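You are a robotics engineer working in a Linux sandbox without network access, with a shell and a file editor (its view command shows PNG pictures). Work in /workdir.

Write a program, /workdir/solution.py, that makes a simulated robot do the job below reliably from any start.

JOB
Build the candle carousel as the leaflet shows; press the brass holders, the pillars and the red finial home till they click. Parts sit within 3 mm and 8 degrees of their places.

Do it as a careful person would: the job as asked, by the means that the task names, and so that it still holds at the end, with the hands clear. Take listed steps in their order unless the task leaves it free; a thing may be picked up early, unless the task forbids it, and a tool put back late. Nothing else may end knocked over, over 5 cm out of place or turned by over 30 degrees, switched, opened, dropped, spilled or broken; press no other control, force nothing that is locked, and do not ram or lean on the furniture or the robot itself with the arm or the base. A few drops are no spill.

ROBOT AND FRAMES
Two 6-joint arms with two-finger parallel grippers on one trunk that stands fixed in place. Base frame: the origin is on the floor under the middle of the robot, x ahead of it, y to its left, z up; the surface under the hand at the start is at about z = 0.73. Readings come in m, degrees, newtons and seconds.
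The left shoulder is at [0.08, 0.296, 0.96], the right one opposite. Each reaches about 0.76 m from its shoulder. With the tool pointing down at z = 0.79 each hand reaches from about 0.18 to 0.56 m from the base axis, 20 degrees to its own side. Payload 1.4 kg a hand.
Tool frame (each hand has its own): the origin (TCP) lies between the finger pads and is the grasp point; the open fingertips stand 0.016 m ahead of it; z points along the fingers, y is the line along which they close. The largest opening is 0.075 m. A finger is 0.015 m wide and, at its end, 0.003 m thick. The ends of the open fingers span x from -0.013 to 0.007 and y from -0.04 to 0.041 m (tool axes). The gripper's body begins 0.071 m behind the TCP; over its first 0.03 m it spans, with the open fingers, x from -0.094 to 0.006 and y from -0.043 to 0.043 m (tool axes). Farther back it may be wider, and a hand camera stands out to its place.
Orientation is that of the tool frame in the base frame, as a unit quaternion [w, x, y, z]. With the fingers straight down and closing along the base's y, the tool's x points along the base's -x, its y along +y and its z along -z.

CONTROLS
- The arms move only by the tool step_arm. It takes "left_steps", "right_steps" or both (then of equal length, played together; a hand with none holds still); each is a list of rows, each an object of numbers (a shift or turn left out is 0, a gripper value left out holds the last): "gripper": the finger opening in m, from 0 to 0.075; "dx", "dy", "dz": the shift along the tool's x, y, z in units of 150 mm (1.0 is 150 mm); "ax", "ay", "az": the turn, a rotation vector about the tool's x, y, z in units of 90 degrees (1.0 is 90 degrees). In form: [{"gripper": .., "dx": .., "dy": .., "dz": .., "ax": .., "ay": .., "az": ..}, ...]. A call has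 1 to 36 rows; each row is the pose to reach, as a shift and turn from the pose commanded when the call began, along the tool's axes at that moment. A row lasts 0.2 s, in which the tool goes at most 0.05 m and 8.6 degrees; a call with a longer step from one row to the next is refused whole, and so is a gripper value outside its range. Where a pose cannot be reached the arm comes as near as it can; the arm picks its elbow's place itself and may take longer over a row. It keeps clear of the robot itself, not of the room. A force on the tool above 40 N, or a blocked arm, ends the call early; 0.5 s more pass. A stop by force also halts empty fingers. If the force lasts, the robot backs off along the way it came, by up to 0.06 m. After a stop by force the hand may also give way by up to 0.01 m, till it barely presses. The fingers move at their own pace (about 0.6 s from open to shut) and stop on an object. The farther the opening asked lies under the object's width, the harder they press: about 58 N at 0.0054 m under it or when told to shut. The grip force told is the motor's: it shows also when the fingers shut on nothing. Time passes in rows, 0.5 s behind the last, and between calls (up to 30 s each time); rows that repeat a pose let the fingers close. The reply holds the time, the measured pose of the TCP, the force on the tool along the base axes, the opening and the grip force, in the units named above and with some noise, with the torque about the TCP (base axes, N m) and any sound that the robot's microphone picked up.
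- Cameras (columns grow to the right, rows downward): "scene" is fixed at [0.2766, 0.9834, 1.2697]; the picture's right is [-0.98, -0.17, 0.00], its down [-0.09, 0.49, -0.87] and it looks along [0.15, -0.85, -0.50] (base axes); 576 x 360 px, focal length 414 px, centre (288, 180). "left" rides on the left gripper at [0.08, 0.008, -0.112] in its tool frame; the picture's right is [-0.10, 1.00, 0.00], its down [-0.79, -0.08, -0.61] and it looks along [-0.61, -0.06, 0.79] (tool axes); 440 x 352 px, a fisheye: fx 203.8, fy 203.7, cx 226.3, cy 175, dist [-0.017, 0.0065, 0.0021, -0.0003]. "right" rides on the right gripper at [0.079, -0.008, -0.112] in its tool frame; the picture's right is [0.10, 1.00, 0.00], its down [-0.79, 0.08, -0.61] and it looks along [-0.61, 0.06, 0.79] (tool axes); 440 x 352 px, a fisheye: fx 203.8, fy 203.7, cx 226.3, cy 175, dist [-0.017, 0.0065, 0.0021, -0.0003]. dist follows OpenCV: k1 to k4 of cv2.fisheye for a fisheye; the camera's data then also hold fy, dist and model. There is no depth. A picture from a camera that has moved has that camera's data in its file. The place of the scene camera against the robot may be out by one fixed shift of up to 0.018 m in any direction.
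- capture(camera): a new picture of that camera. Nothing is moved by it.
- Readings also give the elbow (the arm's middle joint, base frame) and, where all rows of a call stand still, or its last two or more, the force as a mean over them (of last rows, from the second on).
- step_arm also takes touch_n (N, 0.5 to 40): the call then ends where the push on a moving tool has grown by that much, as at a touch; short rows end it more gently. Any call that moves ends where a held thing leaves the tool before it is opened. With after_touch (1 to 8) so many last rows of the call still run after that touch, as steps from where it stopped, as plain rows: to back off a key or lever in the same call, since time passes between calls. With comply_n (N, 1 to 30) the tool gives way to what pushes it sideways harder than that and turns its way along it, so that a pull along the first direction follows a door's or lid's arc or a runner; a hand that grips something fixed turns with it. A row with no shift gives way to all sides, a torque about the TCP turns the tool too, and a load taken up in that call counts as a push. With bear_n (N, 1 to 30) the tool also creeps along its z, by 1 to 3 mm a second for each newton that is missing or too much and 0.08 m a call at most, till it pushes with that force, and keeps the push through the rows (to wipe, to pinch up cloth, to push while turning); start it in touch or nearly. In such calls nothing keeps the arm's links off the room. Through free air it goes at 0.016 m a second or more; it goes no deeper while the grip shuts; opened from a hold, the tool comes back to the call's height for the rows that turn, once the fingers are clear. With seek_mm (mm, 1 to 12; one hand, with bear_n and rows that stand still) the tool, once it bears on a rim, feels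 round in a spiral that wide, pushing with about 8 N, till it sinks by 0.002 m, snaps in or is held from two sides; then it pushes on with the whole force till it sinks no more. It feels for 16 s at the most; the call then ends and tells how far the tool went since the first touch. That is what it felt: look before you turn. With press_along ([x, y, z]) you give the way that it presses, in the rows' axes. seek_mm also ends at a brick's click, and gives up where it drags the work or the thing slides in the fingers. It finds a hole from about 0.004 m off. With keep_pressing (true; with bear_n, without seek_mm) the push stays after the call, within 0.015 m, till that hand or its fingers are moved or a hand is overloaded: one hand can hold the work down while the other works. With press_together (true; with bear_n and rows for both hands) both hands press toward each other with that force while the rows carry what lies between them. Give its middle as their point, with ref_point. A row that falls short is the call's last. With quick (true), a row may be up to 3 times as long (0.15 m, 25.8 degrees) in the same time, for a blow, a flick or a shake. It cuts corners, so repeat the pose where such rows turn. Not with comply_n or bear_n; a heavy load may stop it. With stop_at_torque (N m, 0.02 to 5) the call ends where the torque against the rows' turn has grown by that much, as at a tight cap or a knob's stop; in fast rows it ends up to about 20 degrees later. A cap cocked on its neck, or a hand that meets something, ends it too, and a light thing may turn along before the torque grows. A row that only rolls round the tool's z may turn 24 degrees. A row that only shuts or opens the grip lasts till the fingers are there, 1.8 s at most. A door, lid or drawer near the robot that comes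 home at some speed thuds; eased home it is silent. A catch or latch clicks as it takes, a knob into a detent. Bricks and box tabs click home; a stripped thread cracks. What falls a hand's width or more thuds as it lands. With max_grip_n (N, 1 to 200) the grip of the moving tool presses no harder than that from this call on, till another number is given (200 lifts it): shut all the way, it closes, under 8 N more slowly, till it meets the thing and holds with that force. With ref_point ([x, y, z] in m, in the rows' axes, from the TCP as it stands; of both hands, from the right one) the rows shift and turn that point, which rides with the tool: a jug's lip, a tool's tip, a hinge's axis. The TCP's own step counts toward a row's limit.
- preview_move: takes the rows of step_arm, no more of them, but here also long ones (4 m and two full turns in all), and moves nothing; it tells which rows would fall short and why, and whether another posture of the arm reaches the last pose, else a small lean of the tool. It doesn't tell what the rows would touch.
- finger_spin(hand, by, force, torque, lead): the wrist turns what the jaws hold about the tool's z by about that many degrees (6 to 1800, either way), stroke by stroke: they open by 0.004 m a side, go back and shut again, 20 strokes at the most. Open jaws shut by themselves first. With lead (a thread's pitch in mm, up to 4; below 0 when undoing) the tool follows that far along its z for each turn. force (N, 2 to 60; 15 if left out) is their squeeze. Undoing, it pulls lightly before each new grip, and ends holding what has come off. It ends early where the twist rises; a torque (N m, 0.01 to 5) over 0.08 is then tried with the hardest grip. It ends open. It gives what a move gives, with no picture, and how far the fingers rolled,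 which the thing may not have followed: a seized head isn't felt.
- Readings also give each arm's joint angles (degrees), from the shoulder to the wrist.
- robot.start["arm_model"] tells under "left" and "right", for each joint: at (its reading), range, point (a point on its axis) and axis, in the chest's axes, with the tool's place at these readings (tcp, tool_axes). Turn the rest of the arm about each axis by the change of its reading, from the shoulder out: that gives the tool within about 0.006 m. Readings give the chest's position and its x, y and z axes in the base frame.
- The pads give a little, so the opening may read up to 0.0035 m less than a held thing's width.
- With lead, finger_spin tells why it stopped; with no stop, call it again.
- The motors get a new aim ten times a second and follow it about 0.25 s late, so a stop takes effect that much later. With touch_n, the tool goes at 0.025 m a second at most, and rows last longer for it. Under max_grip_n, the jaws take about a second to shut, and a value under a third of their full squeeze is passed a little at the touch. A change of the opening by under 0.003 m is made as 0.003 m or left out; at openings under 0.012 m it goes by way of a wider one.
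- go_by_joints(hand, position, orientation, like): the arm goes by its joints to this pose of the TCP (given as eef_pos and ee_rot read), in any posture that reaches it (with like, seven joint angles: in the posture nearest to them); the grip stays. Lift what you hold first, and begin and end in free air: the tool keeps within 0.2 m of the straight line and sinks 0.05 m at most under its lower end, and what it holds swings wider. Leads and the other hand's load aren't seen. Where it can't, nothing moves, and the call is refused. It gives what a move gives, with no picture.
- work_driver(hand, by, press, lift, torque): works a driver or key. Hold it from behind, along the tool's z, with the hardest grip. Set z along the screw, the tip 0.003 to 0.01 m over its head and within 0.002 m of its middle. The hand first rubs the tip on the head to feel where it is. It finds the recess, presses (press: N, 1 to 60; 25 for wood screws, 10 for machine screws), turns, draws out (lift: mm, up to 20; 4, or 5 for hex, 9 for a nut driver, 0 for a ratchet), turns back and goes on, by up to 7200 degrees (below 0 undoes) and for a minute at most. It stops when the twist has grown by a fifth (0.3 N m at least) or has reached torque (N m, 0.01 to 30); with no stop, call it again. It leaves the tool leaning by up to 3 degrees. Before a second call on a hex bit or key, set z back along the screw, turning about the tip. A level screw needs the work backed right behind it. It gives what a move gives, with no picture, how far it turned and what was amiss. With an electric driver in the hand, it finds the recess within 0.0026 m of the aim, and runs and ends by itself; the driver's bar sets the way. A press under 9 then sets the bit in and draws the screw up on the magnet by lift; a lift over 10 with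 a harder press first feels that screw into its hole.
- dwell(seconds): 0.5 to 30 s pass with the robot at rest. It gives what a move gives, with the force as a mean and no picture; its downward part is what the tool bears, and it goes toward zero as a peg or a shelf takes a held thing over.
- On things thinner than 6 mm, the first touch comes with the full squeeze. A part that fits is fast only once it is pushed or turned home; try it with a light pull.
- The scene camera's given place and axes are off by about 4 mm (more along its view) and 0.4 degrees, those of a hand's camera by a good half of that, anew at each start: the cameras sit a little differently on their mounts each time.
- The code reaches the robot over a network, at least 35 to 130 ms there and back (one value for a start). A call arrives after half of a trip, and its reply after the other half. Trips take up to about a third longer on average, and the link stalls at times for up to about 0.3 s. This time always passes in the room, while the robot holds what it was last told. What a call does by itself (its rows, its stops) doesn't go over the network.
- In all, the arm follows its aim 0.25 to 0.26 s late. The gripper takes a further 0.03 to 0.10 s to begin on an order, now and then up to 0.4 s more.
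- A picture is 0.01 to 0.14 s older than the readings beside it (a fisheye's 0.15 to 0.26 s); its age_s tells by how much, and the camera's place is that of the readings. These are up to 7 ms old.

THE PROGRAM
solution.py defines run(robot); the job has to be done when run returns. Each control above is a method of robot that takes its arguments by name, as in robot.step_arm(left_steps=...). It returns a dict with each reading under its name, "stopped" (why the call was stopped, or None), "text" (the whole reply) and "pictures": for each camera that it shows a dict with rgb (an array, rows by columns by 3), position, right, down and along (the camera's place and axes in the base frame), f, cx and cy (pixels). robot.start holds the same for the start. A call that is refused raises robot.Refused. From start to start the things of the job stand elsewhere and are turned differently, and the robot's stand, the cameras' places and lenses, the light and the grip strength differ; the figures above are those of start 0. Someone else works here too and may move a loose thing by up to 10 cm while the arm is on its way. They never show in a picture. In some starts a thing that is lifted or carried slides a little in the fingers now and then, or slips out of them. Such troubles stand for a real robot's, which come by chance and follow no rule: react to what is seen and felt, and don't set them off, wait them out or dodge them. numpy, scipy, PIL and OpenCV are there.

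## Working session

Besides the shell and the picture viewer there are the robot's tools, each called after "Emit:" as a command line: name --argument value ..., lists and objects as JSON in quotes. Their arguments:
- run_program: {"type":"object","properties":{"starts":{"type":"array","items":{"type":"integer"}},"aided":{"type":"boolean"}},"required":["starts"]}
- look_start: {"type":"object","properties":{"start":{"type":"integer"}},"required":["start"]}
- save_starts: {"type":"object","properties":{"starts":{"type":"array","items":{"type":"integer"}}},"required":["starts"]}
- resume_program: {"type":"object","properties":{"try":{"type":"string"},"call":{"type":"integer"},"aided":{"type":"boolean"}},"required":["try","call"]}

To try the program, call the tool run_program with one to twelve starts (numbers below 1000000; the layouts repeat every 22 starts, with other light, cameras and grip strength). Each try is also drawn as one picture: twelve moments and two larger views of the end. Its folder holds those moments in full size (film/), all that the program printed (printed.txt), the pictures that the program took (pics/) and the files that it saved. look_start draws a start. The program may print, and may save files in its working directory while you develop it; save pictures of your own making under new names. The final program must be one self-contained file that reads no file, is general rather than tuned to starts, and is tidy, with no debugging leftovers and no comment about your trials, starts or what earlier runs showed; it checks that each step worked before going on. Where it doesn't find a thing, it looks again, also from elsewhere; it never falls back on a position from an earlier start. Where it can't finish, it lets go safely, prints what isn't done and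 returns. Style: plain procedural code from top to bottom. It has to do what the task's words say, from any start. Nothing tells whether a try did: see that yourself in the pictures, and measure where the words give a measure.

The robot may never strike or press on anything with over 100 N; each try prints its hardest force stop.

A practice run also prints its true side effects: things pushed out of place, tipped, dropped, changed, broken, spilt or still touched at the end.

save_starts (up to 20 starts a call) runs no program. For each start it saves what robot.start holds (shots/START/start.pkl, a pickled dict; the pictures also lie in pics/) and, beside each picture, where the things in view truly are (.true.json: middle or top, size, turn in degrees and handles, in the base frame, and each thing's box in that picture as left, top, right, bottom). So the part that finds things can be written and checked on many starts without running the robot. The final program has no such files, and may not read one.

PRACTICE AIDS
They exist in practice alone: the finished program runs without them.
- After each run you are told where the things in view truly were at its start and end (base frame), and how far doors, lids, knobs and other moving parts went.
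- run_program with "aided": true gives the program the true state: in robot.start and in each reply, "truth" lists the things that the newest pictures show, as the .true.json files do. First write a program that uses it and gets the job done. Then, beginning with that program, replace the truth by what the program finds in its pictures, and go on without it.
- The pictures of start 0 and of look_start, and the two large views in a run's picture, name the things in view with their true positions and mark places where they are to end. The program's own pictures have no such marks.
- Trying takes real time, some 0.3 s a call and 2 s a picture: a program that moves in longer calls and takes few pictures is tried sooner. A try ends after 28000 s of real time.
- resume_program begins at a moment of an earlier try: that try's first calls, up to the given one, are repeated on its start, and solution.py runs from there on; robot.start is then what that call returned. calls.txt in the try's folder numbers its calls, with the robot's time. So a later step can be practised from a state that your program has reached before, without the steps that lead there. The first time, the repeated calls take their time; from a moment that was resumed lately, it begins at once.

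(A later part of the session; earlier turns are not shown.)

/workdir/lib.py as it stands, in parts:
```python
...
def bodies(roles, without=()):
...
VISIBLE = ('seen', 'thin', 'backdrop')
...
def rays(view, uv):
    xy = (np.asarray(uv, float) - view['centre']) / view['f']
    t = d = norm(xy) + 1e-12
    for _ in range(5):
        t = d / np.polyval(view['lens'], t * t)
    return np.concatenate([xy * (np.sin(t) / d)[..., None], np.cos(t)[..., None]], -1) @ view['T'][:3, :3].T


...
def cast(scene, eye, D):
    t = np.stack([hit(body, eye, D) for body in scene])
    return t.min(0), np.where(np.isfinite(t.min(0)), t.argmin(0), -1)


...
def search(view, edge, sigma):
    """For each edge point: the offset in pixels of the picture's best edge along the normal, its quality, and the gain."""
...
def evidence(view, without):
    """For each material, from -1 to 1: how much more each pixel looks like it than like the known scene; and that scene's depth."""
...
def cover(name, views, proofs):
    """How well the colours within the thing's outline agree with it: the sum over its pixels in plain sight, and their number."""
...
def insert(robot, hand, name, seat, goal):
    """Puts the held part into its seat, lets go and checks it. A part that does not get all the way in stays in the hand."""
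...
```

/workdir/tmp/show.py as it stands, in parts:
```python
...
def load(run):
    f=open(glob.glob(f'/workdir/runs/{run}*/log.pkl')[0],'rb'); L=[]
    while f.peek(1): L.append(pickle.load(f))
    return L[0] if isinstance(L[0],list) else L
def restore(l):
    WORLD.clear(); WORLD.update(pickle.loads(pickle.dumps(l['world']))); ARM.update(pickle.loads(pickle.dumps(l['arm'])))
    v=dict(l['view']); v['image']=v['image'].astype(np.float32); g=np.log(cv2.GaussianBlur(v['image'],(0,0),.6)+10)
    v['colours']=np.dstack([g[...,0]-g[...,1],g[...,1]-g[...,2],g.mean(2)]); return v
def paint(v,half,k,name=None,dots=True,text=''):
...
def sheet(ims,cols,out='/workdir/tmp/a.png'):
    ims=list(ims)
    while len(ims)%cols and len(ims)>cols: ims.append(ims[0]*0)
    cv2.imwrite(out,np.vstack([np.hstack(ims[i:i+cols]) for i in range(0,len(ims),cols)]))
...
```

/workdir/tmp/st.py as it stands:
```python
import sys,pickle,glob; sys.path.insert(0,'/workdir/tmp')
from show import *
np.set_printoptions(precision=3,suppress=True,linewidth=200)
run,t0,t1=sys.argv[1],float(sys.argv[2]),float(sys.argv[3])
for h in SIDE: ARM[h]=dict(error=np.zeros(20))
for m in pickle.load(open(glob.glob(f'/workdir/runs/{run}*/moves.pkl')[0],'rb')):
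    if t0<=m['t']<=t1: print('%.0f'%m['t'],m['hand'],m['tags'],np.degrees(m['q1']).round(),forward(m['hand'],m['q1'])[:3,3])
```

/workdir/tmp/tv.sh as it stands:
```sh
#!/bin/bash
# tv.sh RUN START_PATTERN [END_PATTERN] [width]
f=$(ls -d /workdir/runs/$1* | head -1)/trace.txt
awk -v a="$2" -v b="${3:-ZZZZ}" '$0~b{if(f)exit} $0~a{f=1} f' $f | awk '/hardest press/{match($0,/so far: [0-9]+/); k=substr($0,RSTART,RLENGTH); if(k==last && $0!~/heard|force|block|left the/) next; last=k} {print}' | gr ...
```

View /workdir/tmp/a.png

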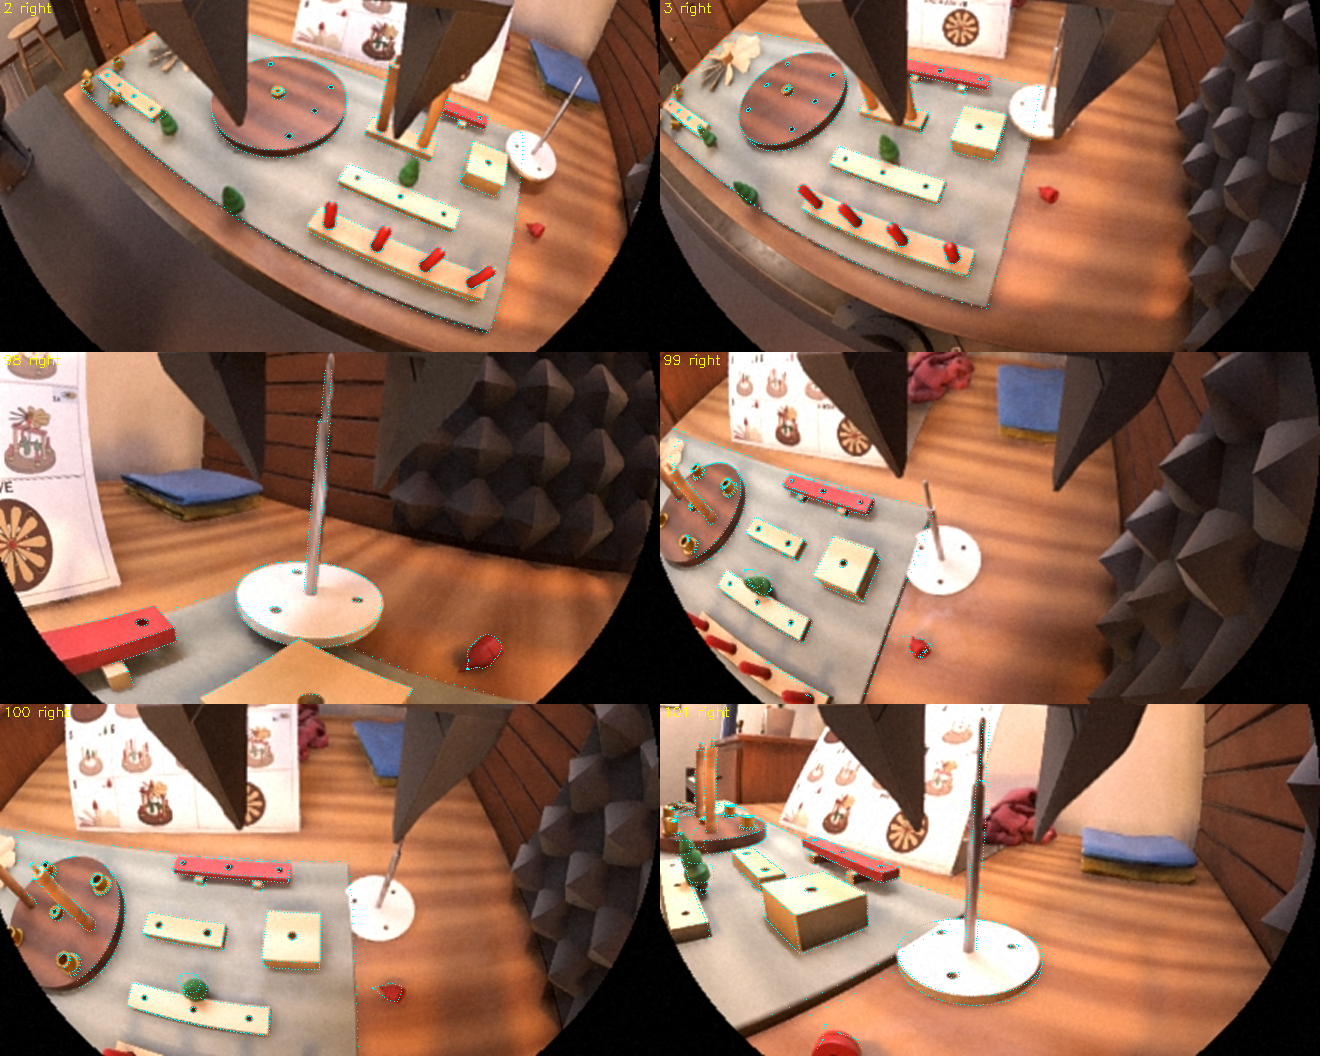

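```bash
cd /workdir && tmp/tv.sh 032_start114 'FIR' ZZZ 190 | head -150
```

```text
 859/120 FIR fir 1 [16. 27. 27.] cost 1.2
 859/120 plan fir 1 [-182. -52. -0.] t0 h128 cost 1.2 left lean -7/0 at [ 0. -0. 23.]
 874/121 examine fir 1 4 lead 1.02 t0:0.63+0.77 t0:0.63+0.77
 880/122 at fir 1 share 0.55 cover 0.74 [ 0.3 -0.2 -0.5 0.3 0. 0. ] miss [ 0.88 1.05 -1.11]
 889/123 examine fir 1 1 lead 0.83 t1:0.64+0.39 t1:0.59+0.39 t3:0.59+0.39 t5:0.56+0.41
 889/123 held fir 1 opening 24.4 share 0.61 moved [ 0. -0.1 0.6 -0.1 1.1 0. ] lean -6/-0 at [-1. 0. 23.]
 889/123 carry fir 1 cost 1.6 to seat
 900/125 examine fir 1 2 lead 0.94 t2:0.56+0.76 t3:0.50+0.77 t6:0.43+0.77 t0:0.40+0.74
 900/125 measure 0.53 off [-0.9 0.8 34.3] tilt [ 0.8 -1.3] F [-4. 0. 0.] TT [0.7 0.6] 
 906/127 measure 0.60 off [ 0.9 -0.7 12.7] tilt [-0.3 -0.1] F [ 0. -0. 1.] TT [0.9 0.6] 
 911/127 aimed [-0.7 0.2] from 6.2
 916/127 pushed 4 N reads [-0.3 2.2 -1.5] F [ 0. -0. 4.]
 917/129 measure 0.54 off [0.1 0.3 0.8] tilt [-3. -4.2] F [-0. 0. -1.] TT [-2.2 1.6] 
 926/131 SEATED? fir 1 click False share 0.62 off [-0.1 0.4 -1. ] tilt [0.3 0. ]
 926/131 hole at 103
 948/132 spindle left opening 7.8 F [ 0.6 -1.2 -0.3]
 970/132 turned -105 miss [-2. 0.7 -0.7 -0.4 0.7 0.2] F [-3.5 -0.3 -0.3]
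 977/133 hole at -4
 977/133 FIR fir 2 [-31. 0. 27.] cost 1.6
 977/133 plan fir 2 [ -97. -279. -0.] t0 h-130 cost 1.6 left lean -7/0 at [ 0. 0. 27.]
 989/134 examine fir 2 4 lead 0.62 t0:0.67+0.63 t0:0.66+0.63 t90:0.26+0.22 t88:0.20+0.26
 996/135 at fir 2 share 0.69 cover 0.80 [-0. -0.1 -0.2 -0.1 0.4 0. ] miss [-1.3 2.12 -1.82]
1003/136 examine fir 2 1 lead 1.13 t1:0.75+0.76 t3:0.76+0.75 t1:0.74+0.76 t2:0.73+0.77
1003/136 held fir 2 opening 24.6 share 0.72 moved [-1.3 0.2 -2.2 -0.4 -0.5 -0.1] lean -7/-0 at [-0. -0. 25.]
1003/136 carry fir 2 cost 0.8 to seat
1022/138 examine fir 2 2 lead 0.94 t3:0.59+0.71 t3:0.56+0.71 t3:0.55+0.72 t6:0.45+0.71
1022/138 measure 0.55 off [-0.6 -2. 35.2] tilt [-0.2 0.6] F [0. 0. 2.] TT [0.7 2.2] 
1028/140 measure 0.55 off [-2.2 0.8 10.5] tilt [0.2 0.3] F [-0. -0. -0.] TT [1. 2.2] 
1032/140 aimed [-0.1 0.2] from 4.4
1038/140 pushed 4 N reads [-2.6 0. -1.4] F [-1. 0. 3.]
1039/142 measure 0.56 off [-0.9 0.4 0.8] tilt [ 5. -0.5] F [ 1. -1. -1.] TT [-2.1 1.7] 
1046/144 SEATED? fir 2 click False share 0.62 off [-0.3 -0.4 -0.5] tilt [-0.1 0.2]
1046/144 hole at 118
1070/145 spindle left opening 7.6 F [-0.2 -0.5 0.1]
1096/145 turned -120 miss [-1.5 1. -0.6 -0.1 0.2 -0.2] F [-3.6 0.8 0.2]
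1102/146 hole at -2
1102/146 FIR fir 0 [ 16. -27. 27.] cost 3.8
1102/146 plan fir 0 [ -77. -139. 18.] t100 h91 cost 3.8 left lean -98/-0 at [-3. -0. 20.]
1123/147 examine fir 0 4 lead 0.55 t100:0.61+0.74 t101:0.59+0.73 t94:0.57+0.74 t0:0.24+0.37
1128/148 at fir 0 share 0.66 cover 0.78 [0.2 0. 0. 0.2 0. 0.2] miss [ 1.59 1.52 -2.55]
1136/149 examine fir 0 1 lead 1.19 t99:0.83+0.71 t100:0.80+0.71 t99:0.78+0.71 t98:0.76+0.73
1136/149 held fir 0 opening 24.4 share 0.80 moved [ 0.1 -0.3 -0.9 0. 0.9 0.5] lean -97/1 at [ 3. 0. 20.]
1136/149 carry fir 0 cost 3.7 to rest
1150/150 examine fir 0 1 lead 1.14 t92:0.76+0.74 t92:0.73+0.75 t93:0.70+0.75 t91:0.65+0.75
1160/150 laid fir 0 [-32. 327. 14.] t91 h138
1160/151 examine fir 0 1 lead 0.49 t100:0.60+0.81 t92:0.58+0.80 t0:0.25+0.53 t91:0.18+0.47
1160/151 hole at -2
1160/151 FIR fir 0 [ 16. -27. 27.] cost 2.7
1160/151 plan fir 0 [-27. 336. 18.] t100 h144 cost 2.7 left lean 63/-0 at [-3. -0. 25.]
1169/152 examine fir 0 1 lead 0.63 t100:0.74+0.74 t94:0.64+0.75 t0:0.28+0.40
1174/153 at fir 0 share 0.72 cover 0.63 [ 0.1 0.1 -0.3 0.2 0.4 0.3] miss [-0.17 -1.29 -2.5 ]
1182/154 examine fir 0 1 lead 0.95 t98:0.69+0.51 t97:0.59+0.52 t100:0.61+0.49 t94:0.55+0.51
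1182/154 held fir 0 opening 24.2 share 0.62 moved [-1.1 -0.5 0.7 0.3 -2.3 -0.3] lean 61/1 at [-4. -0. 24.]
1182/154 carry fir 0 cost 2.3 to seat
1204/156 examine fir 0 2 lead 0.25 t2:0.31+-0.13 t2:0.29+-0.14 t2:0.27+-0.13 t1:0.28+-0.15
1204/156 examine fir 0 2 lead 0.01 t90:0.28+-0.02 t62:0.26+-0.01 t3:0.32+-0.14 t85:0.21+-0.01
1204/156 measure 0.28 off [-6. -4.8 34.7] tilt [-0.7 1.1] F [-0. -0. 1.] TT [ 1.2 -0.8] 
1213/158 examine fir 0 2 lead 0.21 t2:0.37+-0.33 t2:0.34+-0.31 t2:0.31+-0.32 t3:0.23+-0.32
1213/158 examine fir 0 2 lead 0.05 t100:0.30+-0.15 t2:0.37+-0.40 t9:0.34+-0.42 t102:0.23+-0.21
1213/158 measure 0.29 off [ 23.4 -12.7 44.5] tilt [-49.3 27.8] F [0. 0. 1.] TT [ 1.2 -1. ] 
1213/158 out of reach [ -39. 116. 70. -178. -17. 66.] lean 162/-1 at [ 4. 4. 27.]
1225/158 carry fir 0 cost inf to seat
1225/158 put away fir 0 True
1247/159 examine fir 0 1 lead 0.22 t147:0.34+-0.23 t155:0.13+-0.24 t146:0.10+-0.25 t146:0.15+-0.41
1247/159 examine fir 0 1 lead 0.41 t52:0.65+0.16 t61:0.54+0.10 t39:0.47+0.08 t4:0.35+-0.06
1326/159 !! left None ['heard: thud, thud'] F [-1.8 -1.1 0.3]
1330/159 laid fir 0 [-93. 532. 50.] t121 h-16
1330/160 examine fir 0 1 lead -0.48 t121:0.01+-0.97
1330/160 LOST fir 0 [-93. 532. 50.] t121 h-16
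```

View /workdir/runs/032_start114/film.png

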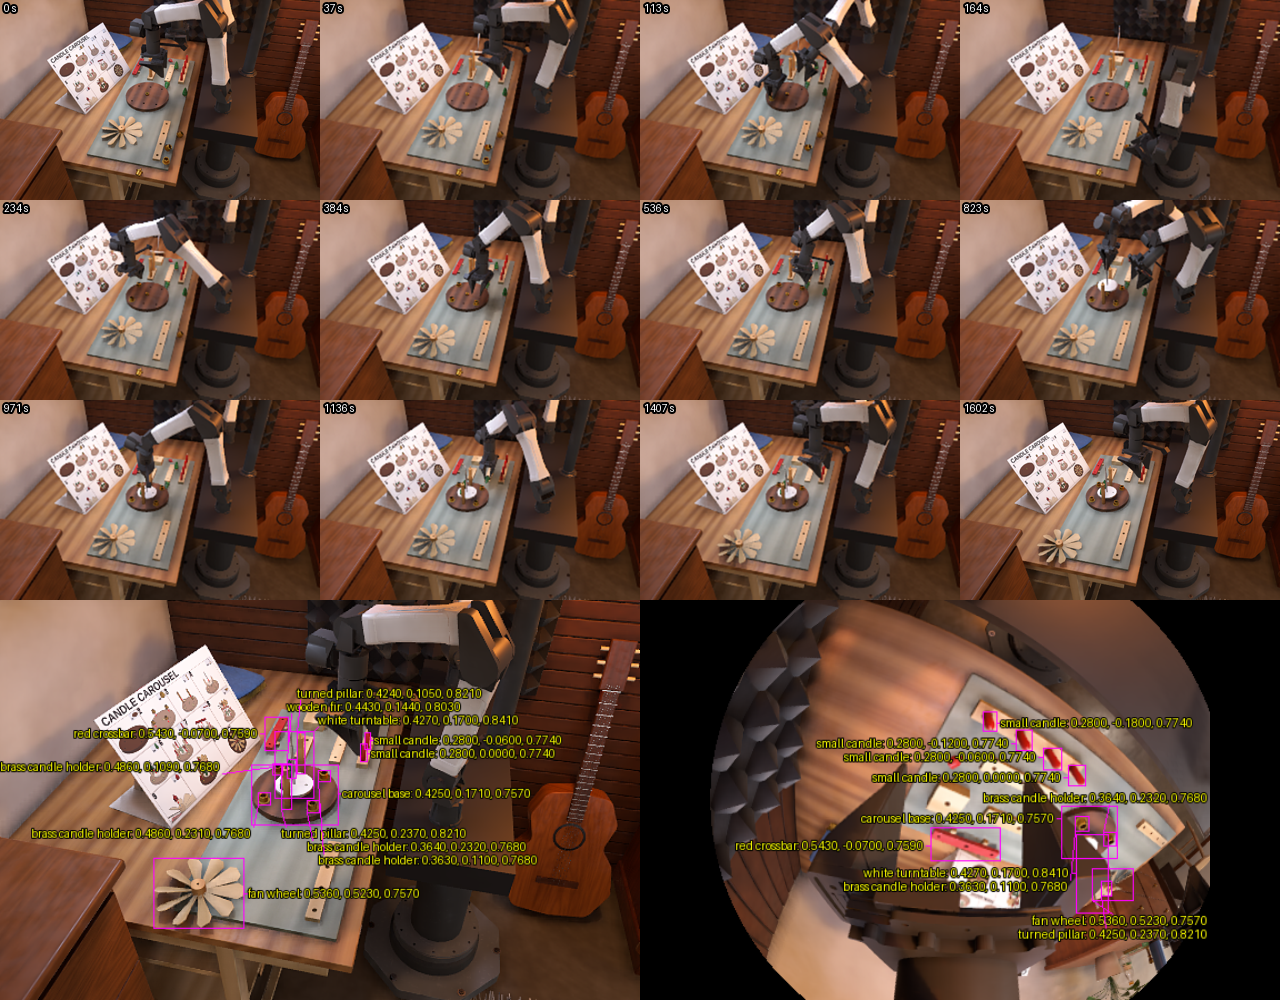

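```bash
cd /workdir && python tmp/show.py 032_start114 4 40 4 153:fir_0 154:fir_0 155:fir_0 156:fir_0 154n:fir_0 155n:fir_0 157n:fir_0 158n:fir_0 157:fir_0 158:fir_0 159n 152n:fir_0; python tmp/st.py 032_start114 1180 1335 | cut -c1-200
```

```text
1182 left ['drive', 'glide', 'take', 'advance'] [ 57.  45.  97.  48.  36. -81.] [0.37  0.532 0.809]
1192 left ['drive', 'go', 'insert', 'carry'] [-12.   9. 118.  52. -26. -74.] [0.349 0.273 0.883]
1198 left ['drive', 'go', 'insert', 'carry'] [-43.  16. 136.   2. -57. -57.] [0.381 0.163 0.839]
1204 right ['drive', 'go', '<genexpr>', 'watch'] [ 28.  31. 111.  -5. -54. -46.] [0.419 0.024 0.87 ]
1213 left ['drive', 'glide', 'enter', 'insert'] [-44.  22. 136.  -4. -58. -59.] [0.38  0.158 0.815]
1220 left ['drive', 'glide', 'insert', 'carry'] [-44.  21. 136.  -3. -58. -58.] [0.381 0.16  0.821]
1225 right ['drive', 'go', '<genexpr>', 'park'] [ 23.  -6. 107.  71.   1.   2.] [ 0.275 -0.207  0.991]
1243 left ['drive', 'go', 'lay_down', 'put_away'] [24. 11. 98. 20. -4. 20.] [0.484 0.522 1.01 ]
1247 left ['drive', 'go', 'lay_down', 'put_away'] [ 36.  25. 114.  28.  10.  38.] [0.353 0.51  0.808]
1258 left ['drive', 'glide', 'lay_down', 'put_away'] [ 35.  28. 111.  31.   8.  37.] [0.355 0.51  0.807]
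1266 left ['drive', 'glide', 'lay_down', 'put_away'] [ 33.  33. 103.  39.   4.  36.] [0.356 0.509 0.804]
1273 left ['drive', 'glide', 'lay_down', 'put_away'] [30. 42. 91. 52. -3. 33.] [0.358 0.509 0.799]
1281 left ['drive', 'glide', 'lay_down', 'put_away'] [ 27.  57.  71.  70. -10.  29.] [0.361 0.508 0.792]
1289 left ['drive', 'glide', 'lay_down', 'put_away'] [ 25.  70.  53.  85. -16.  25.] [0.362 0.509 0.785]
1297 left ['drive', 'glide', 'lay_down', 'put_away'] [ 24.  70.  58.  86. -19.  23.] [0.34  0.502 0.779]
1305 left ['drive', 'glide', 'lay_down', 'put_away'] [ 28.  85.  23.  84. -31.  34.] [0.41  0.611 0.772]
1313 left ['drive', 'glide', 'lay_down', 'put_away'] [ 32.  89.  24.  84. -48.  42.] [0.367 0.664 0.779]
1320 left ['drive', 'glide', 'lay_down', 'put_away'] [ 35.  90.  24.  84. -57.  45.] [0.348 0.688 0.788]
1322 left ['drive', 'glide', 'lay_down', 'put_away'] [ 35.  91.  24.  84. -58.  45.] [0.343 0.691 0.785]
1324 left ['nudge', 'settle', 'lay_down', 'put_away'] [ 35.  91.  24.  83. -58.  45.] [0.347 0.693 0.784]
1325 left ['nudge', 'settle', 'lay_down', 'put_away'] [ 35.  91.  25.  82. -58.  45.] [0.347 0.693 0.784]
1326 left ['grip', 'let_go', 'lay_down', 'put_away'] [ 35.  91.  25.  81. -59.  45.] [0.348 0.695 0.786]
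1330 left ['drive', 'glide', 'let_go', 'lay_down'] [ 31.  89.  23.  84. -58.  39.] [0.378 0.67  0.807]
```

View /workdir/tmp/a.png

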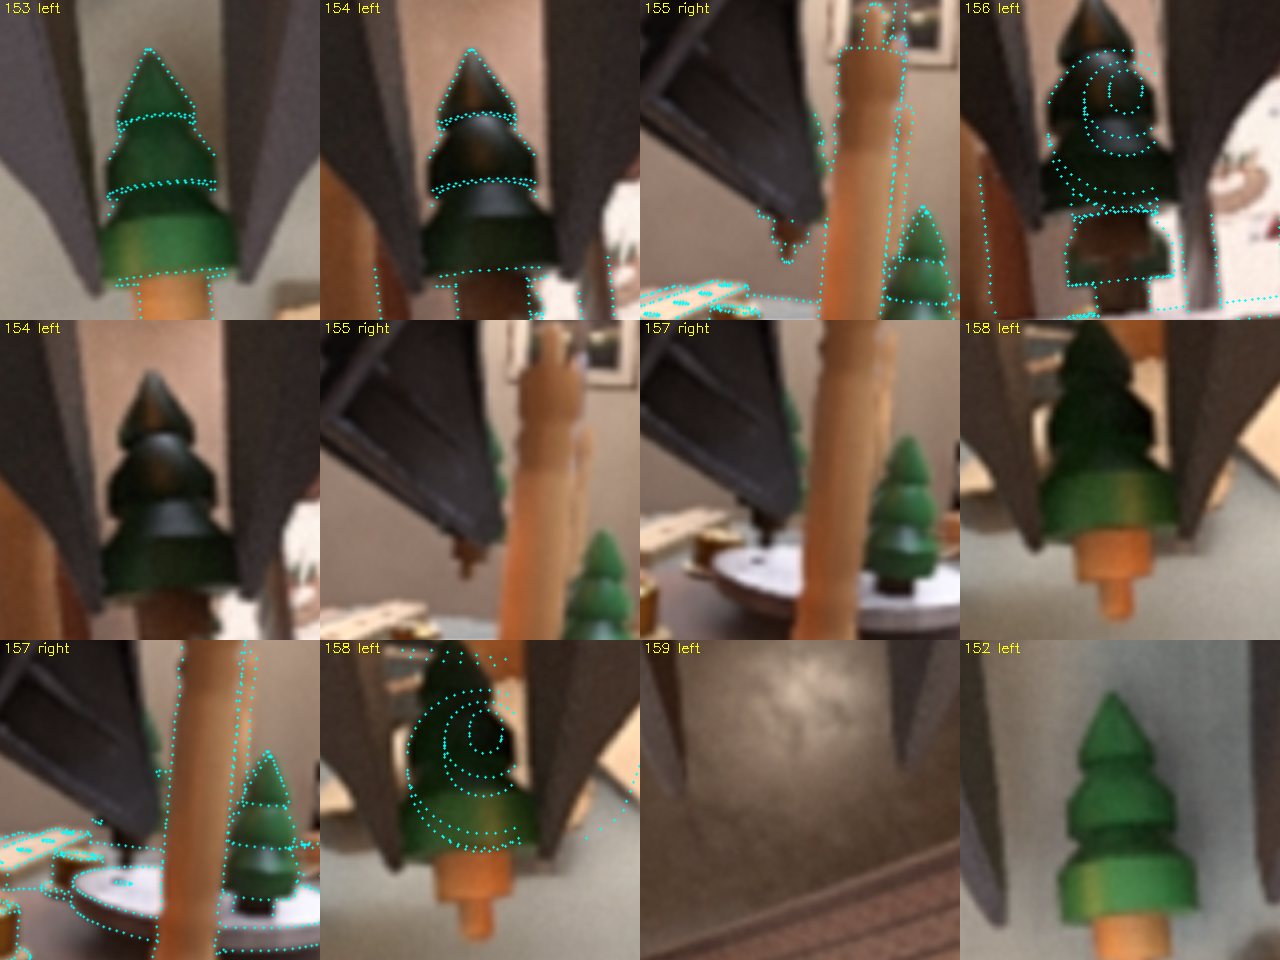

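```bash
cd /workdir && for r in runs/032_*; do case $r in *121) continue;; esac; echo "== $r"; grep -E 'LOST|MISSED|!!|put away|hold changed|out of reach|no plan|where is|BASE|no way|REFUSED|refused' $r/trace.txt | grep -v "heard: snap" | tr -s ' ' | cut -c1-170; done
```

```text
== runs/032_start110
1257/165 !! left None ['left hand out of reach, approached as far as the arm can: row 5 (row 5: the arm would meet the other arm; short by 0.007 m and 0.0 degrees)'] F [-
1263/166 !! left None ['left hand out of reach, approached as far as the arm can: row 1 (row 1: the arm would meet the other arm; short by 0.004 m and 0.0 degrees)'] F [ 
1266/166 !! left None ['left hand out of reach, approached as far as the arm can: row 1 (row 1: the arm would meet the other arm; short by 0.007 m and 1.0 degrees)'] F [ 
1275/168 hold changed lean 41/-0 at [-3. -0. 26.]
1591/217 !! left None ['left hand out of reach, approached as far as the arm can: row 2 (row 2: the arm would meet the other arm; short by 0.003 m and 0.0 degrees)'] F [-
1593/218 no way for left [0.43 0.11 0.85] leeway 49 gaps [-12.39 21.82]
1593/218 no way for left [0.43 0.11 0.85] leeway 49 gaps [-12.39 21.82]
1593/218 no way for left [0.43 0.11 0.85] leeway 49 gaps [-12.39 21.82]
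1593/218 no way for left [0.43 0.11 0.85] leeway 49 gaps [-12.39 21.82]
1593/218 put away candle 3 True
1593/218 no way for left [ 0.45 -0.01 0.81] leeway 64 gaps [-12.39 26.56]
== runs/032_start113
== runs/032_start114
 2/0 no way for left [0.31 0.13 1.01] leeway 13 gaps [33.69 -8.17]
1213/158 out of reach [ -39. 116. 70. -178. -17. 66.] lean 162/-1 at [ 4. 4. 27.]
1225/158 put away fir 0 True
1326/159 !! left None ['heard: thud, thud'] F [-1.8 -1.1 0.3]
1330/160 LOST fir 0 [-93. 532. 50.] t121 h-16
== runs/032_start115
== runs/032_start118
== runs/032_start119
 2/0 no way for left [0.31 0.13 1.01] leeway 13 gaps [ 34.94 -19.7 ]
 154/15 hold changed lean 15/-2 at [-0. -0. 26.]
1325/169 no way for left [ 0.32 -0.13 0.81] leeway 7 gaps [17.38 0.03]
1803/243 hold changed lean 48/2 at [-0. -4. 11.]
== runs/032_start122
1167/150 put away fir 1 True
1195/152 LOST fir 1 [-84. 328. 9.] t19 h51
2000/277 put away finial True
== runs/032_start125
== runs/032_start126
 76/5 LOST holder 3 [-163. -50. 0.] t0 h-168
 990/133 no way for left [0.48 0.17 0.9 ] leeway 39 gaps [ 0.44 11.26]
 990/133 no way for left [0.48 0.17 0.9 ] leeway 39 gaps [ 0.44 11.26]
2136/287 put away finial True
== runs/032_start127
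 749/99 no way for right [0.52 0.13 0.9 ] leeway 27 gaps [24.31 11.26]
1736/242 LOST fan [ 50. 346. 0.] t0 h159
== runs/032_start129
 91/7 !! left stopped in row 11 (left hand): the held thing left the tool; the commanded pose is now the measured one ['stopped in row 11 (left hand): the held thing left
 94/7 put away holder 0 False
 94/7 LOST holder 0 [-44. 307. 73.] t0 h138
 116/10 LOST holder 0 [-99. 322. 18.] t105 h17
 651/74 LOST holder 2 [-109. 115. 2.] t43 h180
 717/81 LOST holder 2 [-158. 104. 4.] t42 h34
1409/168 no way for right [ 0.45 -0.18 0.81] leeway 48 gaps [34.79 0.98]
1409/168 no way for right [ 0.45 -0.22 0.81] leeway 32 gaps [34.79 -0.2 ]
1409/168 no way for right [ 0.5 -0.24 0.81] leeway 11 gaps [34.79 3.47]
```

```bash
cd /workdir && python - <<'E'
import glob,re
# all cases in which regard went to its wide turns: consecutive examine lines at the same picture index
for f in sorted(glob.glob('runs/03[012]_*/trace.txt')):
    L=open(f).read().splitlines()
    for i in range(1,len(L)-1):
        a,b=L[i-1].split(),L[i].split()
        if len(a)>2 and len(b)>2 and a[1]=='examine' and b[1]=='examine' and a[0]==b[0] and a[2:4]==b[2:4] and (a[3].isdigit() and True):
            ta=re.search(r't(\d+):([\d.]+)\+(-?[\d.]+)',L[i-1]); tb=re.search(r't(\d+):([\d.]+)\+(-?[\d.]+)',L[i])
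            if ta and tb and abs(int(ta[1])-int(tb[1]))>20:
                print(f[5:17],' '.join(a)[:75],'|',' '.join(b[4:])[:70],'|',' '.join(L[i+1].split()[1:])[:70])
E
```

```text
030_start66/ 1119/146 examine fir 2 1 lead 0.44 t1:0.45+-0.01 t2:0.26+0.00 t1:0.24+0.00  | 1 lead 0.06 t60:0.49+0.00 t2:0.45+-0.02 t78:0.42+0.00 t144:0.35+0.00 | held fir 2 opening 24.1 share 0.46 moved [ 9. 0.6 -24. -1.9 59.8 -5.4]
030_start66/ 1136/147 examine fir 2 1 lead 0.27 t89:0.25+0.04 t88:0.24+0.05 t88:0.27+-0. | 1 lead 0.22 t29:0.63+0.05 t68:0.39+0.11 t34:0.37+0.10 t59:0.29+0.23 | !! left None ['the left forearm leant on something, up to 12 N'] F [-0
030_start66/ 1212/153 examine fir 2 2 lead 0.22 t1:0.32+-0.20 t1:0.31+-0.20 t1:0.28+-0.2 | 2 lead 0.00 t85:0.25+-0.07 t1:0.32+-0.21 t8:0.31+-0.22 t61:0.25+-0.12 | measure 0.29 off [-1.4 2.1 32.8] tilt [0.3 1.6] F [-2. 2. 2.] TT [ 1.6
030_start66/ 1237/157 examine fir 2 2 lead 0.09 t2:0.30+-0.42 t3:0.27+-0.43 t2:0.26+-0.4 | 2 lead 0.02 t72:0.30+-0.38 t105:0.29+-0.39 t9:0.32+-0.45 t1:0.30+-0.45 | measure 0.27 off [-4.3 2.6 -3.3] tilt [-2.5 4.9] F [ 0. -1. -1.] TT [4
030_start66/ 2160/313 examine finial 2 lead 0.37 t1:0.43+-0.12 t0:0.39+-0.12 t7:0.37+-0. | lead 0.08 t83:0.44+-0.04 t125:0.36+-0.03 t1:0.40+-0.12 t101:0.27+-0.00 | measure 0.42 off [ 10.9 -13.4 40.9] tilt [ 4. 56.8] F [0. 1. 1.] TT [-
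030_start71/ 433/57 examine pillar 1 2 lead 0.01 t90:0.02+0.40 t0:0.04+0.33 t91:0.07+0.0 | 2 lead 0.83 t0:0.76+0.14 | examine pillar 1 3 lead 0.01 t90:0.03+0.37 t90:0.03+0.37 t0:0.03+0.27
030_start71/ 498/65 examine pillar 1 3 lead 0.01 t90:0.03+0.37 t90:0.03+0.37 t0:0.03+0.2 | 3 lead 0.03 t0:0.03+0.34 t90:0.08+0.17 t90:0.21+-0.17 | examine pillar 1 3 lead 0.02 t91:0.11+0.18 t90:0.08+0.20 t1:0.12+0.06
030_start71/ 498/65 examine pillar 1 3 lead 0.03 t0:0.03+0.34 t90:0.08+0.17 t90:0.21+-0. | 3 lead 0.02 t91:0.11+0.18 t90:0.08+0.20 t1:0.12+0.06 | == call 291 pillar
030_start71/ 634/84 examine pillar 1 2 lead 0.02 t91:0.22+0.10 t0:0.17+0.16 t89:0.12+0.0 | 2 lead 0.04 t1:0.07+0.22 t90:0.17+-0.05 t91:0.11+0.07 | examine pillar 1 3 lead 0.01 t90:0.02+0.17 t90:0.02+0.15 t0:0.02+0.06
030_start71/ 634/84 examine pillar 1 2 lead 0.04 t1:0.07+0.22 t90:0.17+-0.05 t91:0.11+0. | 3 lead 0.01 t90:0.02+0.17 t90:0.02+0.15 t0:0.02+0.06 | examine pillar 1 3 lead 0.05 t89:0.04+0.25 t0:0.03+0.16 t90:0.08+-0.09
030_start71/ 671/88 examine pillar 1 3 lead 0.03 t90:0.25+0.10 t0:0.18+0.18 t90:0.16+0.0 | 3 lead 0.02 t0:0.18+0.13 t90:0.17+0.11 t91:0.13+0.17 | examine pillar 1 3 lead 0.06 t90:0.25+0.07 t1:0.16+0.12 t90:0.15+-0.02
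030_start71/ 671/88 examine pillar 1 3 lead 0.02 t0:0.18+0.13 t90:0.17+0.11 t91:0.13+0.1 | 3 lead 0.06 t90:0.25+0.07 t1:0.16+0.12 t90:0.15+-0.02 | == call 395 pillar
030_start71/ 735/96 examine pillar 1 3 lead 0.09 t1:0.16+0.11 t90:0.10+0.05 t91:0.12+-0. | 3 lead 0.02 t91:0.18+0.15 t1:0.15+0.16 t91:0.10+0.20 | examine pillar 1 3 lead 0.03 t90:0.21+0.18 t91:0.15+0.23 t1:0.15+0.18
030_start71/ 771/100 examine pillar 1 3 lead 0.04 t91:0.19+0.14 t91:0.11+0.20 t1:0.16+0. | 3 lead 0.02 t1:0.16+0.12 t90:0.07+0.25 t90:0.12+-0.11 | examine pillar 1 3 lead 0.00 t91:0.20+0.17 t90:0.11+0.34 t1:0.16+0.19
030_start85/ 424/48 examine holder 1 1 lead 0.32 t105:0.45+-0.25 t104:0.45+-0.30 t106:0. | 1 lead 0.23 t82:0.63+-0.18 t74:0.62+-0.18 t101:0.47+-0.24 t118:0.40+-0 | held holder 1 opening 20.3 share 0.66 moved [-6.4 0.1 9.9 0.9 23.9 0.8
031_start89/ 40/4 examine fir 2 3 lead 0.75 t0:0.64+-0.18 t91:0.18+-0.77 t102:0.13+-0.81 | 3 lead 0.51 t103:0.59+0.24 t93:0.49+0.18 t91:0.36+0.11 t0:0.25+-0.12 | examine holder 0 3 lead 0.17 t0:0.58+0.82 t180:0.42+0.79 t106:0.40+0.7
031_start89/ 1247/173 examine fir 2 2 lead 0.28 t1:0.35+-0.13 t1:0.35+-0.13 t2:0.34+-0.1 | 2 lead 0.04 t85:0.32+-0.00 t65:0.31+-0.06 t1:0.35+-0.14 t103:0.27+-0.0 | measure 0.32 off [ -6.9 -22. 60. ] tilt [29.2 49.3] F [-2. 0. 1.] TT [
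031_start89/ 1268/175 examine fir 2 2 lead 0.69 t0:0.45+0.49 t2:0.39+0.50 t7:0.38+0.50 t | 2 lead 0.18 t90:0.62+0.39 t83:0.58+0.40 t70:0.46+0.37 t0:0.47+0.34 | measure 0.61 off [ 6.4 -30.4 51.6] tilt [-10.6 56.3] F [-4. 3. 1.] TT 
031_start90/ 39/4 examine fir 2 3 lead 0.74 t0:0.67+-0.09 t101:0.14+-0.50 t90:0.16+-0.76 | 3 lead 0.25 t100:0.30+-0.49 t90:0.31+-0.52 t101:0.19+-0.77 t91:0.23+-0 | examine fir 2 3 lead 0.83 t0:0.62+0.43
031_start90/ 39/4 examine fir 2 3 lead 0.25 t100:0.30+-0.49 t90:0.31+-0.52 t101:0.19+-0. | 3 lead 0.83 t0:0.62+0.43 | examine holder 0 3 lead 0.10 t0:0.50+0.78 t105:0.44+0.70 t180:0.41+0.7
032_start110 1259/166 examine fir 2 1 lead 0.18 t1:0.18+0.00 t1:0.15+0.00 t0:0.11+0.00 t | 1 lead 0.13 t62:0.49+0.00 t81:0.48+0.00 t101:0.36+0.00 t99:0.35+0.00 | held fir 2 opening 24.2 share 0.27 moved [-27.1 0.7 -1.1 1.7 -63. 1.6]
032_start110 1275/168 examine fir 2 2 lead 0.75 t7:0.35+0.80 t9:0.30+0.77 t6:0.30+0.77 t | 2 lead 0.37 t59:0.66+0.80 t60:0.66+0.79 t82:0.49+0.59 t36:0.36+0.79 | measure 0.67 off [ 2.7 -22.6 42.9] tilt [-15.7 47.8] F [ 2. -2. 0.] TT
032_start114 1204/156 examine fir 0 2 lead 0.25 t2:0.31+-0.13 t2:0.29+-0.14 t2:0.27+-0.1 | 2 lead 0.01 t90:0.28+-0.02 t62:0.26+-0.01 t3:0.32+-0.14 t85:0.21+-0.01 | measure 0.28 off [-6. -4.8 34.7] tilt [-0.7 1.1] F [-0. -0. 1.] TT [ 1
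032_start114 1213/158 examine fir 0 2 lead 0.21 t2:0.37+-0.33 t2:0.34+-0.31 t2:0.31+-0.3 | 2 lead 0.05 t100:0.30+-0.15 t2:0.37+-0.40 t9:0.34+-0.42 t102:0.23+-0.2 | measure 0.29 off [ 23.4 -12.7 44.5] tilt [-49.3 27.8] F [0. 0. 1.] TT 
032_start114 1247/159 examine fir 0 1 lead 0.22 t147:0.34+-0.23 t155:0.13+-0.24 t146:0.1 | 1 lead 0.41 t52:0.65+0.16 t61:0.54+0.10 t39:0.47+0.08 t4:0.35+-0.06 | !! left None ['heard: thud, thud'] F [-1.8 -1.1 0.3]
032_start122 1305/164 examine fir 1 2 lead 0.27 t2:0.32+-0.10 t8:0.30+-0.09 t2:0.31+-0.1 | 2 lead 0.01 t77:0.29+-0.01 t5:0.33+-0.11 t2:0.32+-0.11 t95:0.24+-0.02 | measure 0.29 off [-0.9 -3.9 33.8] tilt [1.9 0.8] F [-2. 0. 1.] TT [1.4
```

```bash
cd /workdir && ls dev/ exp/ | head -50; cat build.py; grep -n "def rekeep" -A14 exp/*.py dev/*.py src/*.py | head -60; cat tmp/s1.py | head -40
```

```text
dev/:
__pycache__
ba.py
cam.py
ex.py
kin.py
kitp.py
vis.py

exp/:
common.py
debug.py
e1.py
e10.py
e2.py
e3.py
e4.py
e5.py
e6.py
e7.py
e8.py
e9.py
full.py
modes.py
steps.py
import glob,sys,re
src=''.join(open(f).read() for f in sorted(glob.glob('/workdir/src/*.py')))
dbg=open('/workdir/exp/debug.py').read()
open('/workdir/lib.py','w').write(src+dbg)
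if sys.argv[1:]==['final']:
    out=''.join(l for l in src.splitlines(True) if not l.rstrip().endswith('#D')).replace(' as refusal:',':')
else: out=src+dbg+''.join(open(f).read() if f.endswith('.py') else f+'\n' if '=' in f else 'RESUME=%r\n'%glob.glob('/workdir/runs/%s*/state_%s.pkl'%tuple(f.split(':')))[0] for f in sys.argv[1:])
open('/workdir/solution.py','w').write(out.rstrip()+'\n')
exp/debug.py:27:def rekeep(n):
exp/debug.py-28-    for l in LOG[-n:]:
exp/debug.py-29-        l['world']=pickle.loads(pickle.dumps({n:{k:v for k,v in t.items() if k!='views'}|{'views':[]} for n,t in WORLD.items()}))
exp/debug.py-30-        l['view']['T']=where(l['view']['hand'])@ARM[l['view']['hand']]['mount']
exp/debug.py-31-def dump():
exp/debug.py-32-    for i in range(len(LOG)): flush(i)
exp/debug.py-33-    pickle.dump(MOVES,open('moves.pkl','wb'))
exp/debug.py-34-cv2.setNumThreads(1)
exp/debug.py-35-_look=look
exp/debug.py-36-def look(robot,hand,bare=False,touched=False):
exp/debug.py-37-    T0=where(hand); b0=where('base'); v=keep(_look(robot,hand,bare,touched),hand); x=mm(change(T0,where(hand))); b=mm(change(b0,where('base')))[[0,1,5]]
exp/debug.py-38-    if v['fit']<.4 or norm(x[:3])>4 or norm(b)>1: say('   look',hand,'fit %.2f'%v['fit'],'innov',x.round(1),'base',b.round(1))
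exp/debug.py-39-    return v
exp/debug.py-40-def rel(name): 
exp/debug.py-41-    T=inv(where('kit'))@where(name); return '%s t%.0f h%.0f'%((T[:3,3]*1000).round(),angle(T[:3,2],UP),D(np.arctan2(T[1,2],T[0,2])))
import sys; sys.path.insert(0,'/workdir/tmp')
from show import *
ims=[]
for a in sys.argv[1:]:
    r,i,name=a.split(':'); name=name.replace('_',' '); L=load(r); v=restore(L[int(i)]); pr=[evidence(v,(name,))]
    print(a,cover(name,[v],pr),[round(m[0],2) for m in match(WORLD[name]['kind'],[v],pr,middle(name),.018)[:3]],hidden(name,v))
    ims.append(paint(v,0,1.3,None,True,a)); print(examine(name,[v],[where(name)]))
sheet(ims,2)
```

```bash
cd /workdir && cat > tmp/d1.py <<'E'
import sys; sys.path.insert(0,'tmp')
from show import *
np.set_printoptions(precision=2,suppress=True,linewidth=200)
ims=[]
for run,idx,name in [('032_start114',154,'fir 0'),('032_start122',162,'fir 1'),('030_start66',151,'fir 2'),('030_start66',155,'fir 2'),('032_start114',153,'fir 0'),('031_start89',170,'fir 2'),('032_start110',163,'fir 2'),('032_start110',164,'fir 2')]:
    L=load(run); view=restore(L[idx])
    parts=[b for b in bodies(VISIBLE) if b['names'][0]==name]
    y,x=np.mgrid[:224,:440]; uv=np.column_stack([x.ravel(),y.ravel()])
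    t,index=cast(parts,view['T'][:3,3],rays(view,uv)); m=cv2.erode(np.uint8(index==0).reshape(224,440),np.ones((3,3)))>0; m&=view['mask'][:224]>0
    scene=bodies(VISIBLE,(name,)); d,ix=cast(scene,view['T'][:3,3],rays(view,uv)); mat=(np.array([b['colour']=='mat' for b in scene]+[False])[ix]).reshape(224,440)&(view['mask'][:224]>0)
    ref=np.median(view['colours'][:224][mat],0) if mat.any() else np.median(view['colours'][:224].reshape(-1,3),0)
    c=view['colours'][:224][m]-ref
    total,area=cover(name,[view],[evidence(view,(name,))])
    if m.any(): print(run,idx,L[idx]['tag'],m.sum(),mat.sum(),'ref',ref,'q10/50/90',*np.percentile(c,[10,50,90],axis=0),'rgb',np.median(view['image'][:224][m],0),'cover %.2f'%(total/(area+30)))
    ims.append(paint(view,40,4,name,True,f'{run[4:]} {idx}'))
sheet(ims,4)
E
python tmp/d1.py
```

```text
032_start114 154 left 1080 7722 ref [0.05 0.07 5.17] q10/50/90 [-0.25 -0.05 -1.97] [-0.11  0.26 -1.6 ] [ 0.12  0.41 -0.93] rgb [28. 31. 18.] cover -0.10
032_start122 162 left 1079 8159 ref [-0.02  0.02  5.26] q10/50/90 [-0.11 -0.04 -1.84] [-0.04  0.15 -1.45] [ 0.12  0.36 -0.99] rgb [35. 38. 30.] cover -0.08
030_start66 151 left 1109 9473 ref [0.02 0.02 5.27] q10/50/90 [-0.13 -0.02 -1.85] [-0.04  0.2  -1.47] [ 0.13  0.36 -1.02] rgb [37. 38. 28.] cover -0.16
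030_start66 155 left 1157 18666 ref [0.07 0.07 5.2 ] q10/50/90 [-0.2  -0.05 -1.82] [-0.12  0.19 -1.48] [ 0.05  0.37 -0.88] rgb [33. 37. 25.] cover -0.43
032_start114 153 left 1072 33449 ref [0.07 0.09 5.12] q10/50/90 [-0.72  0.36 -1.51] [-0.58  0.44 -1.19] [-0.33  0.5  -0.67] rgb [32. 61. 33.] cover 0.49
031_start89 170 left 1104 33408 ref [0.03 0.06 5.01] q10/50/90 [-0.72  0.33 -1.52] [-0.57  0.41 -1.22] [-0.43  0.5  -0.67] rgb [26. 52. 30.] cover 0.45
032_start110 163 left 603 13394 ref [0.02 0.02 5.08] q10/50/90 [-0.29  0.06 -1.08] [ 1.19  0.18 -0.87] [ 1.28  0.73 -0.72] rgb [147.  44.  31.] cover -0.01
032_start110 164 left 1189 18444 ref [0.01 0.01 5.02] q10/50/90 [ 0.79 -0.   -0.95] [ 1.24  0.07 -0.69] [ 1.35  0.38 -0.56] rgb [172.  43.  38.] cover -0.04
```

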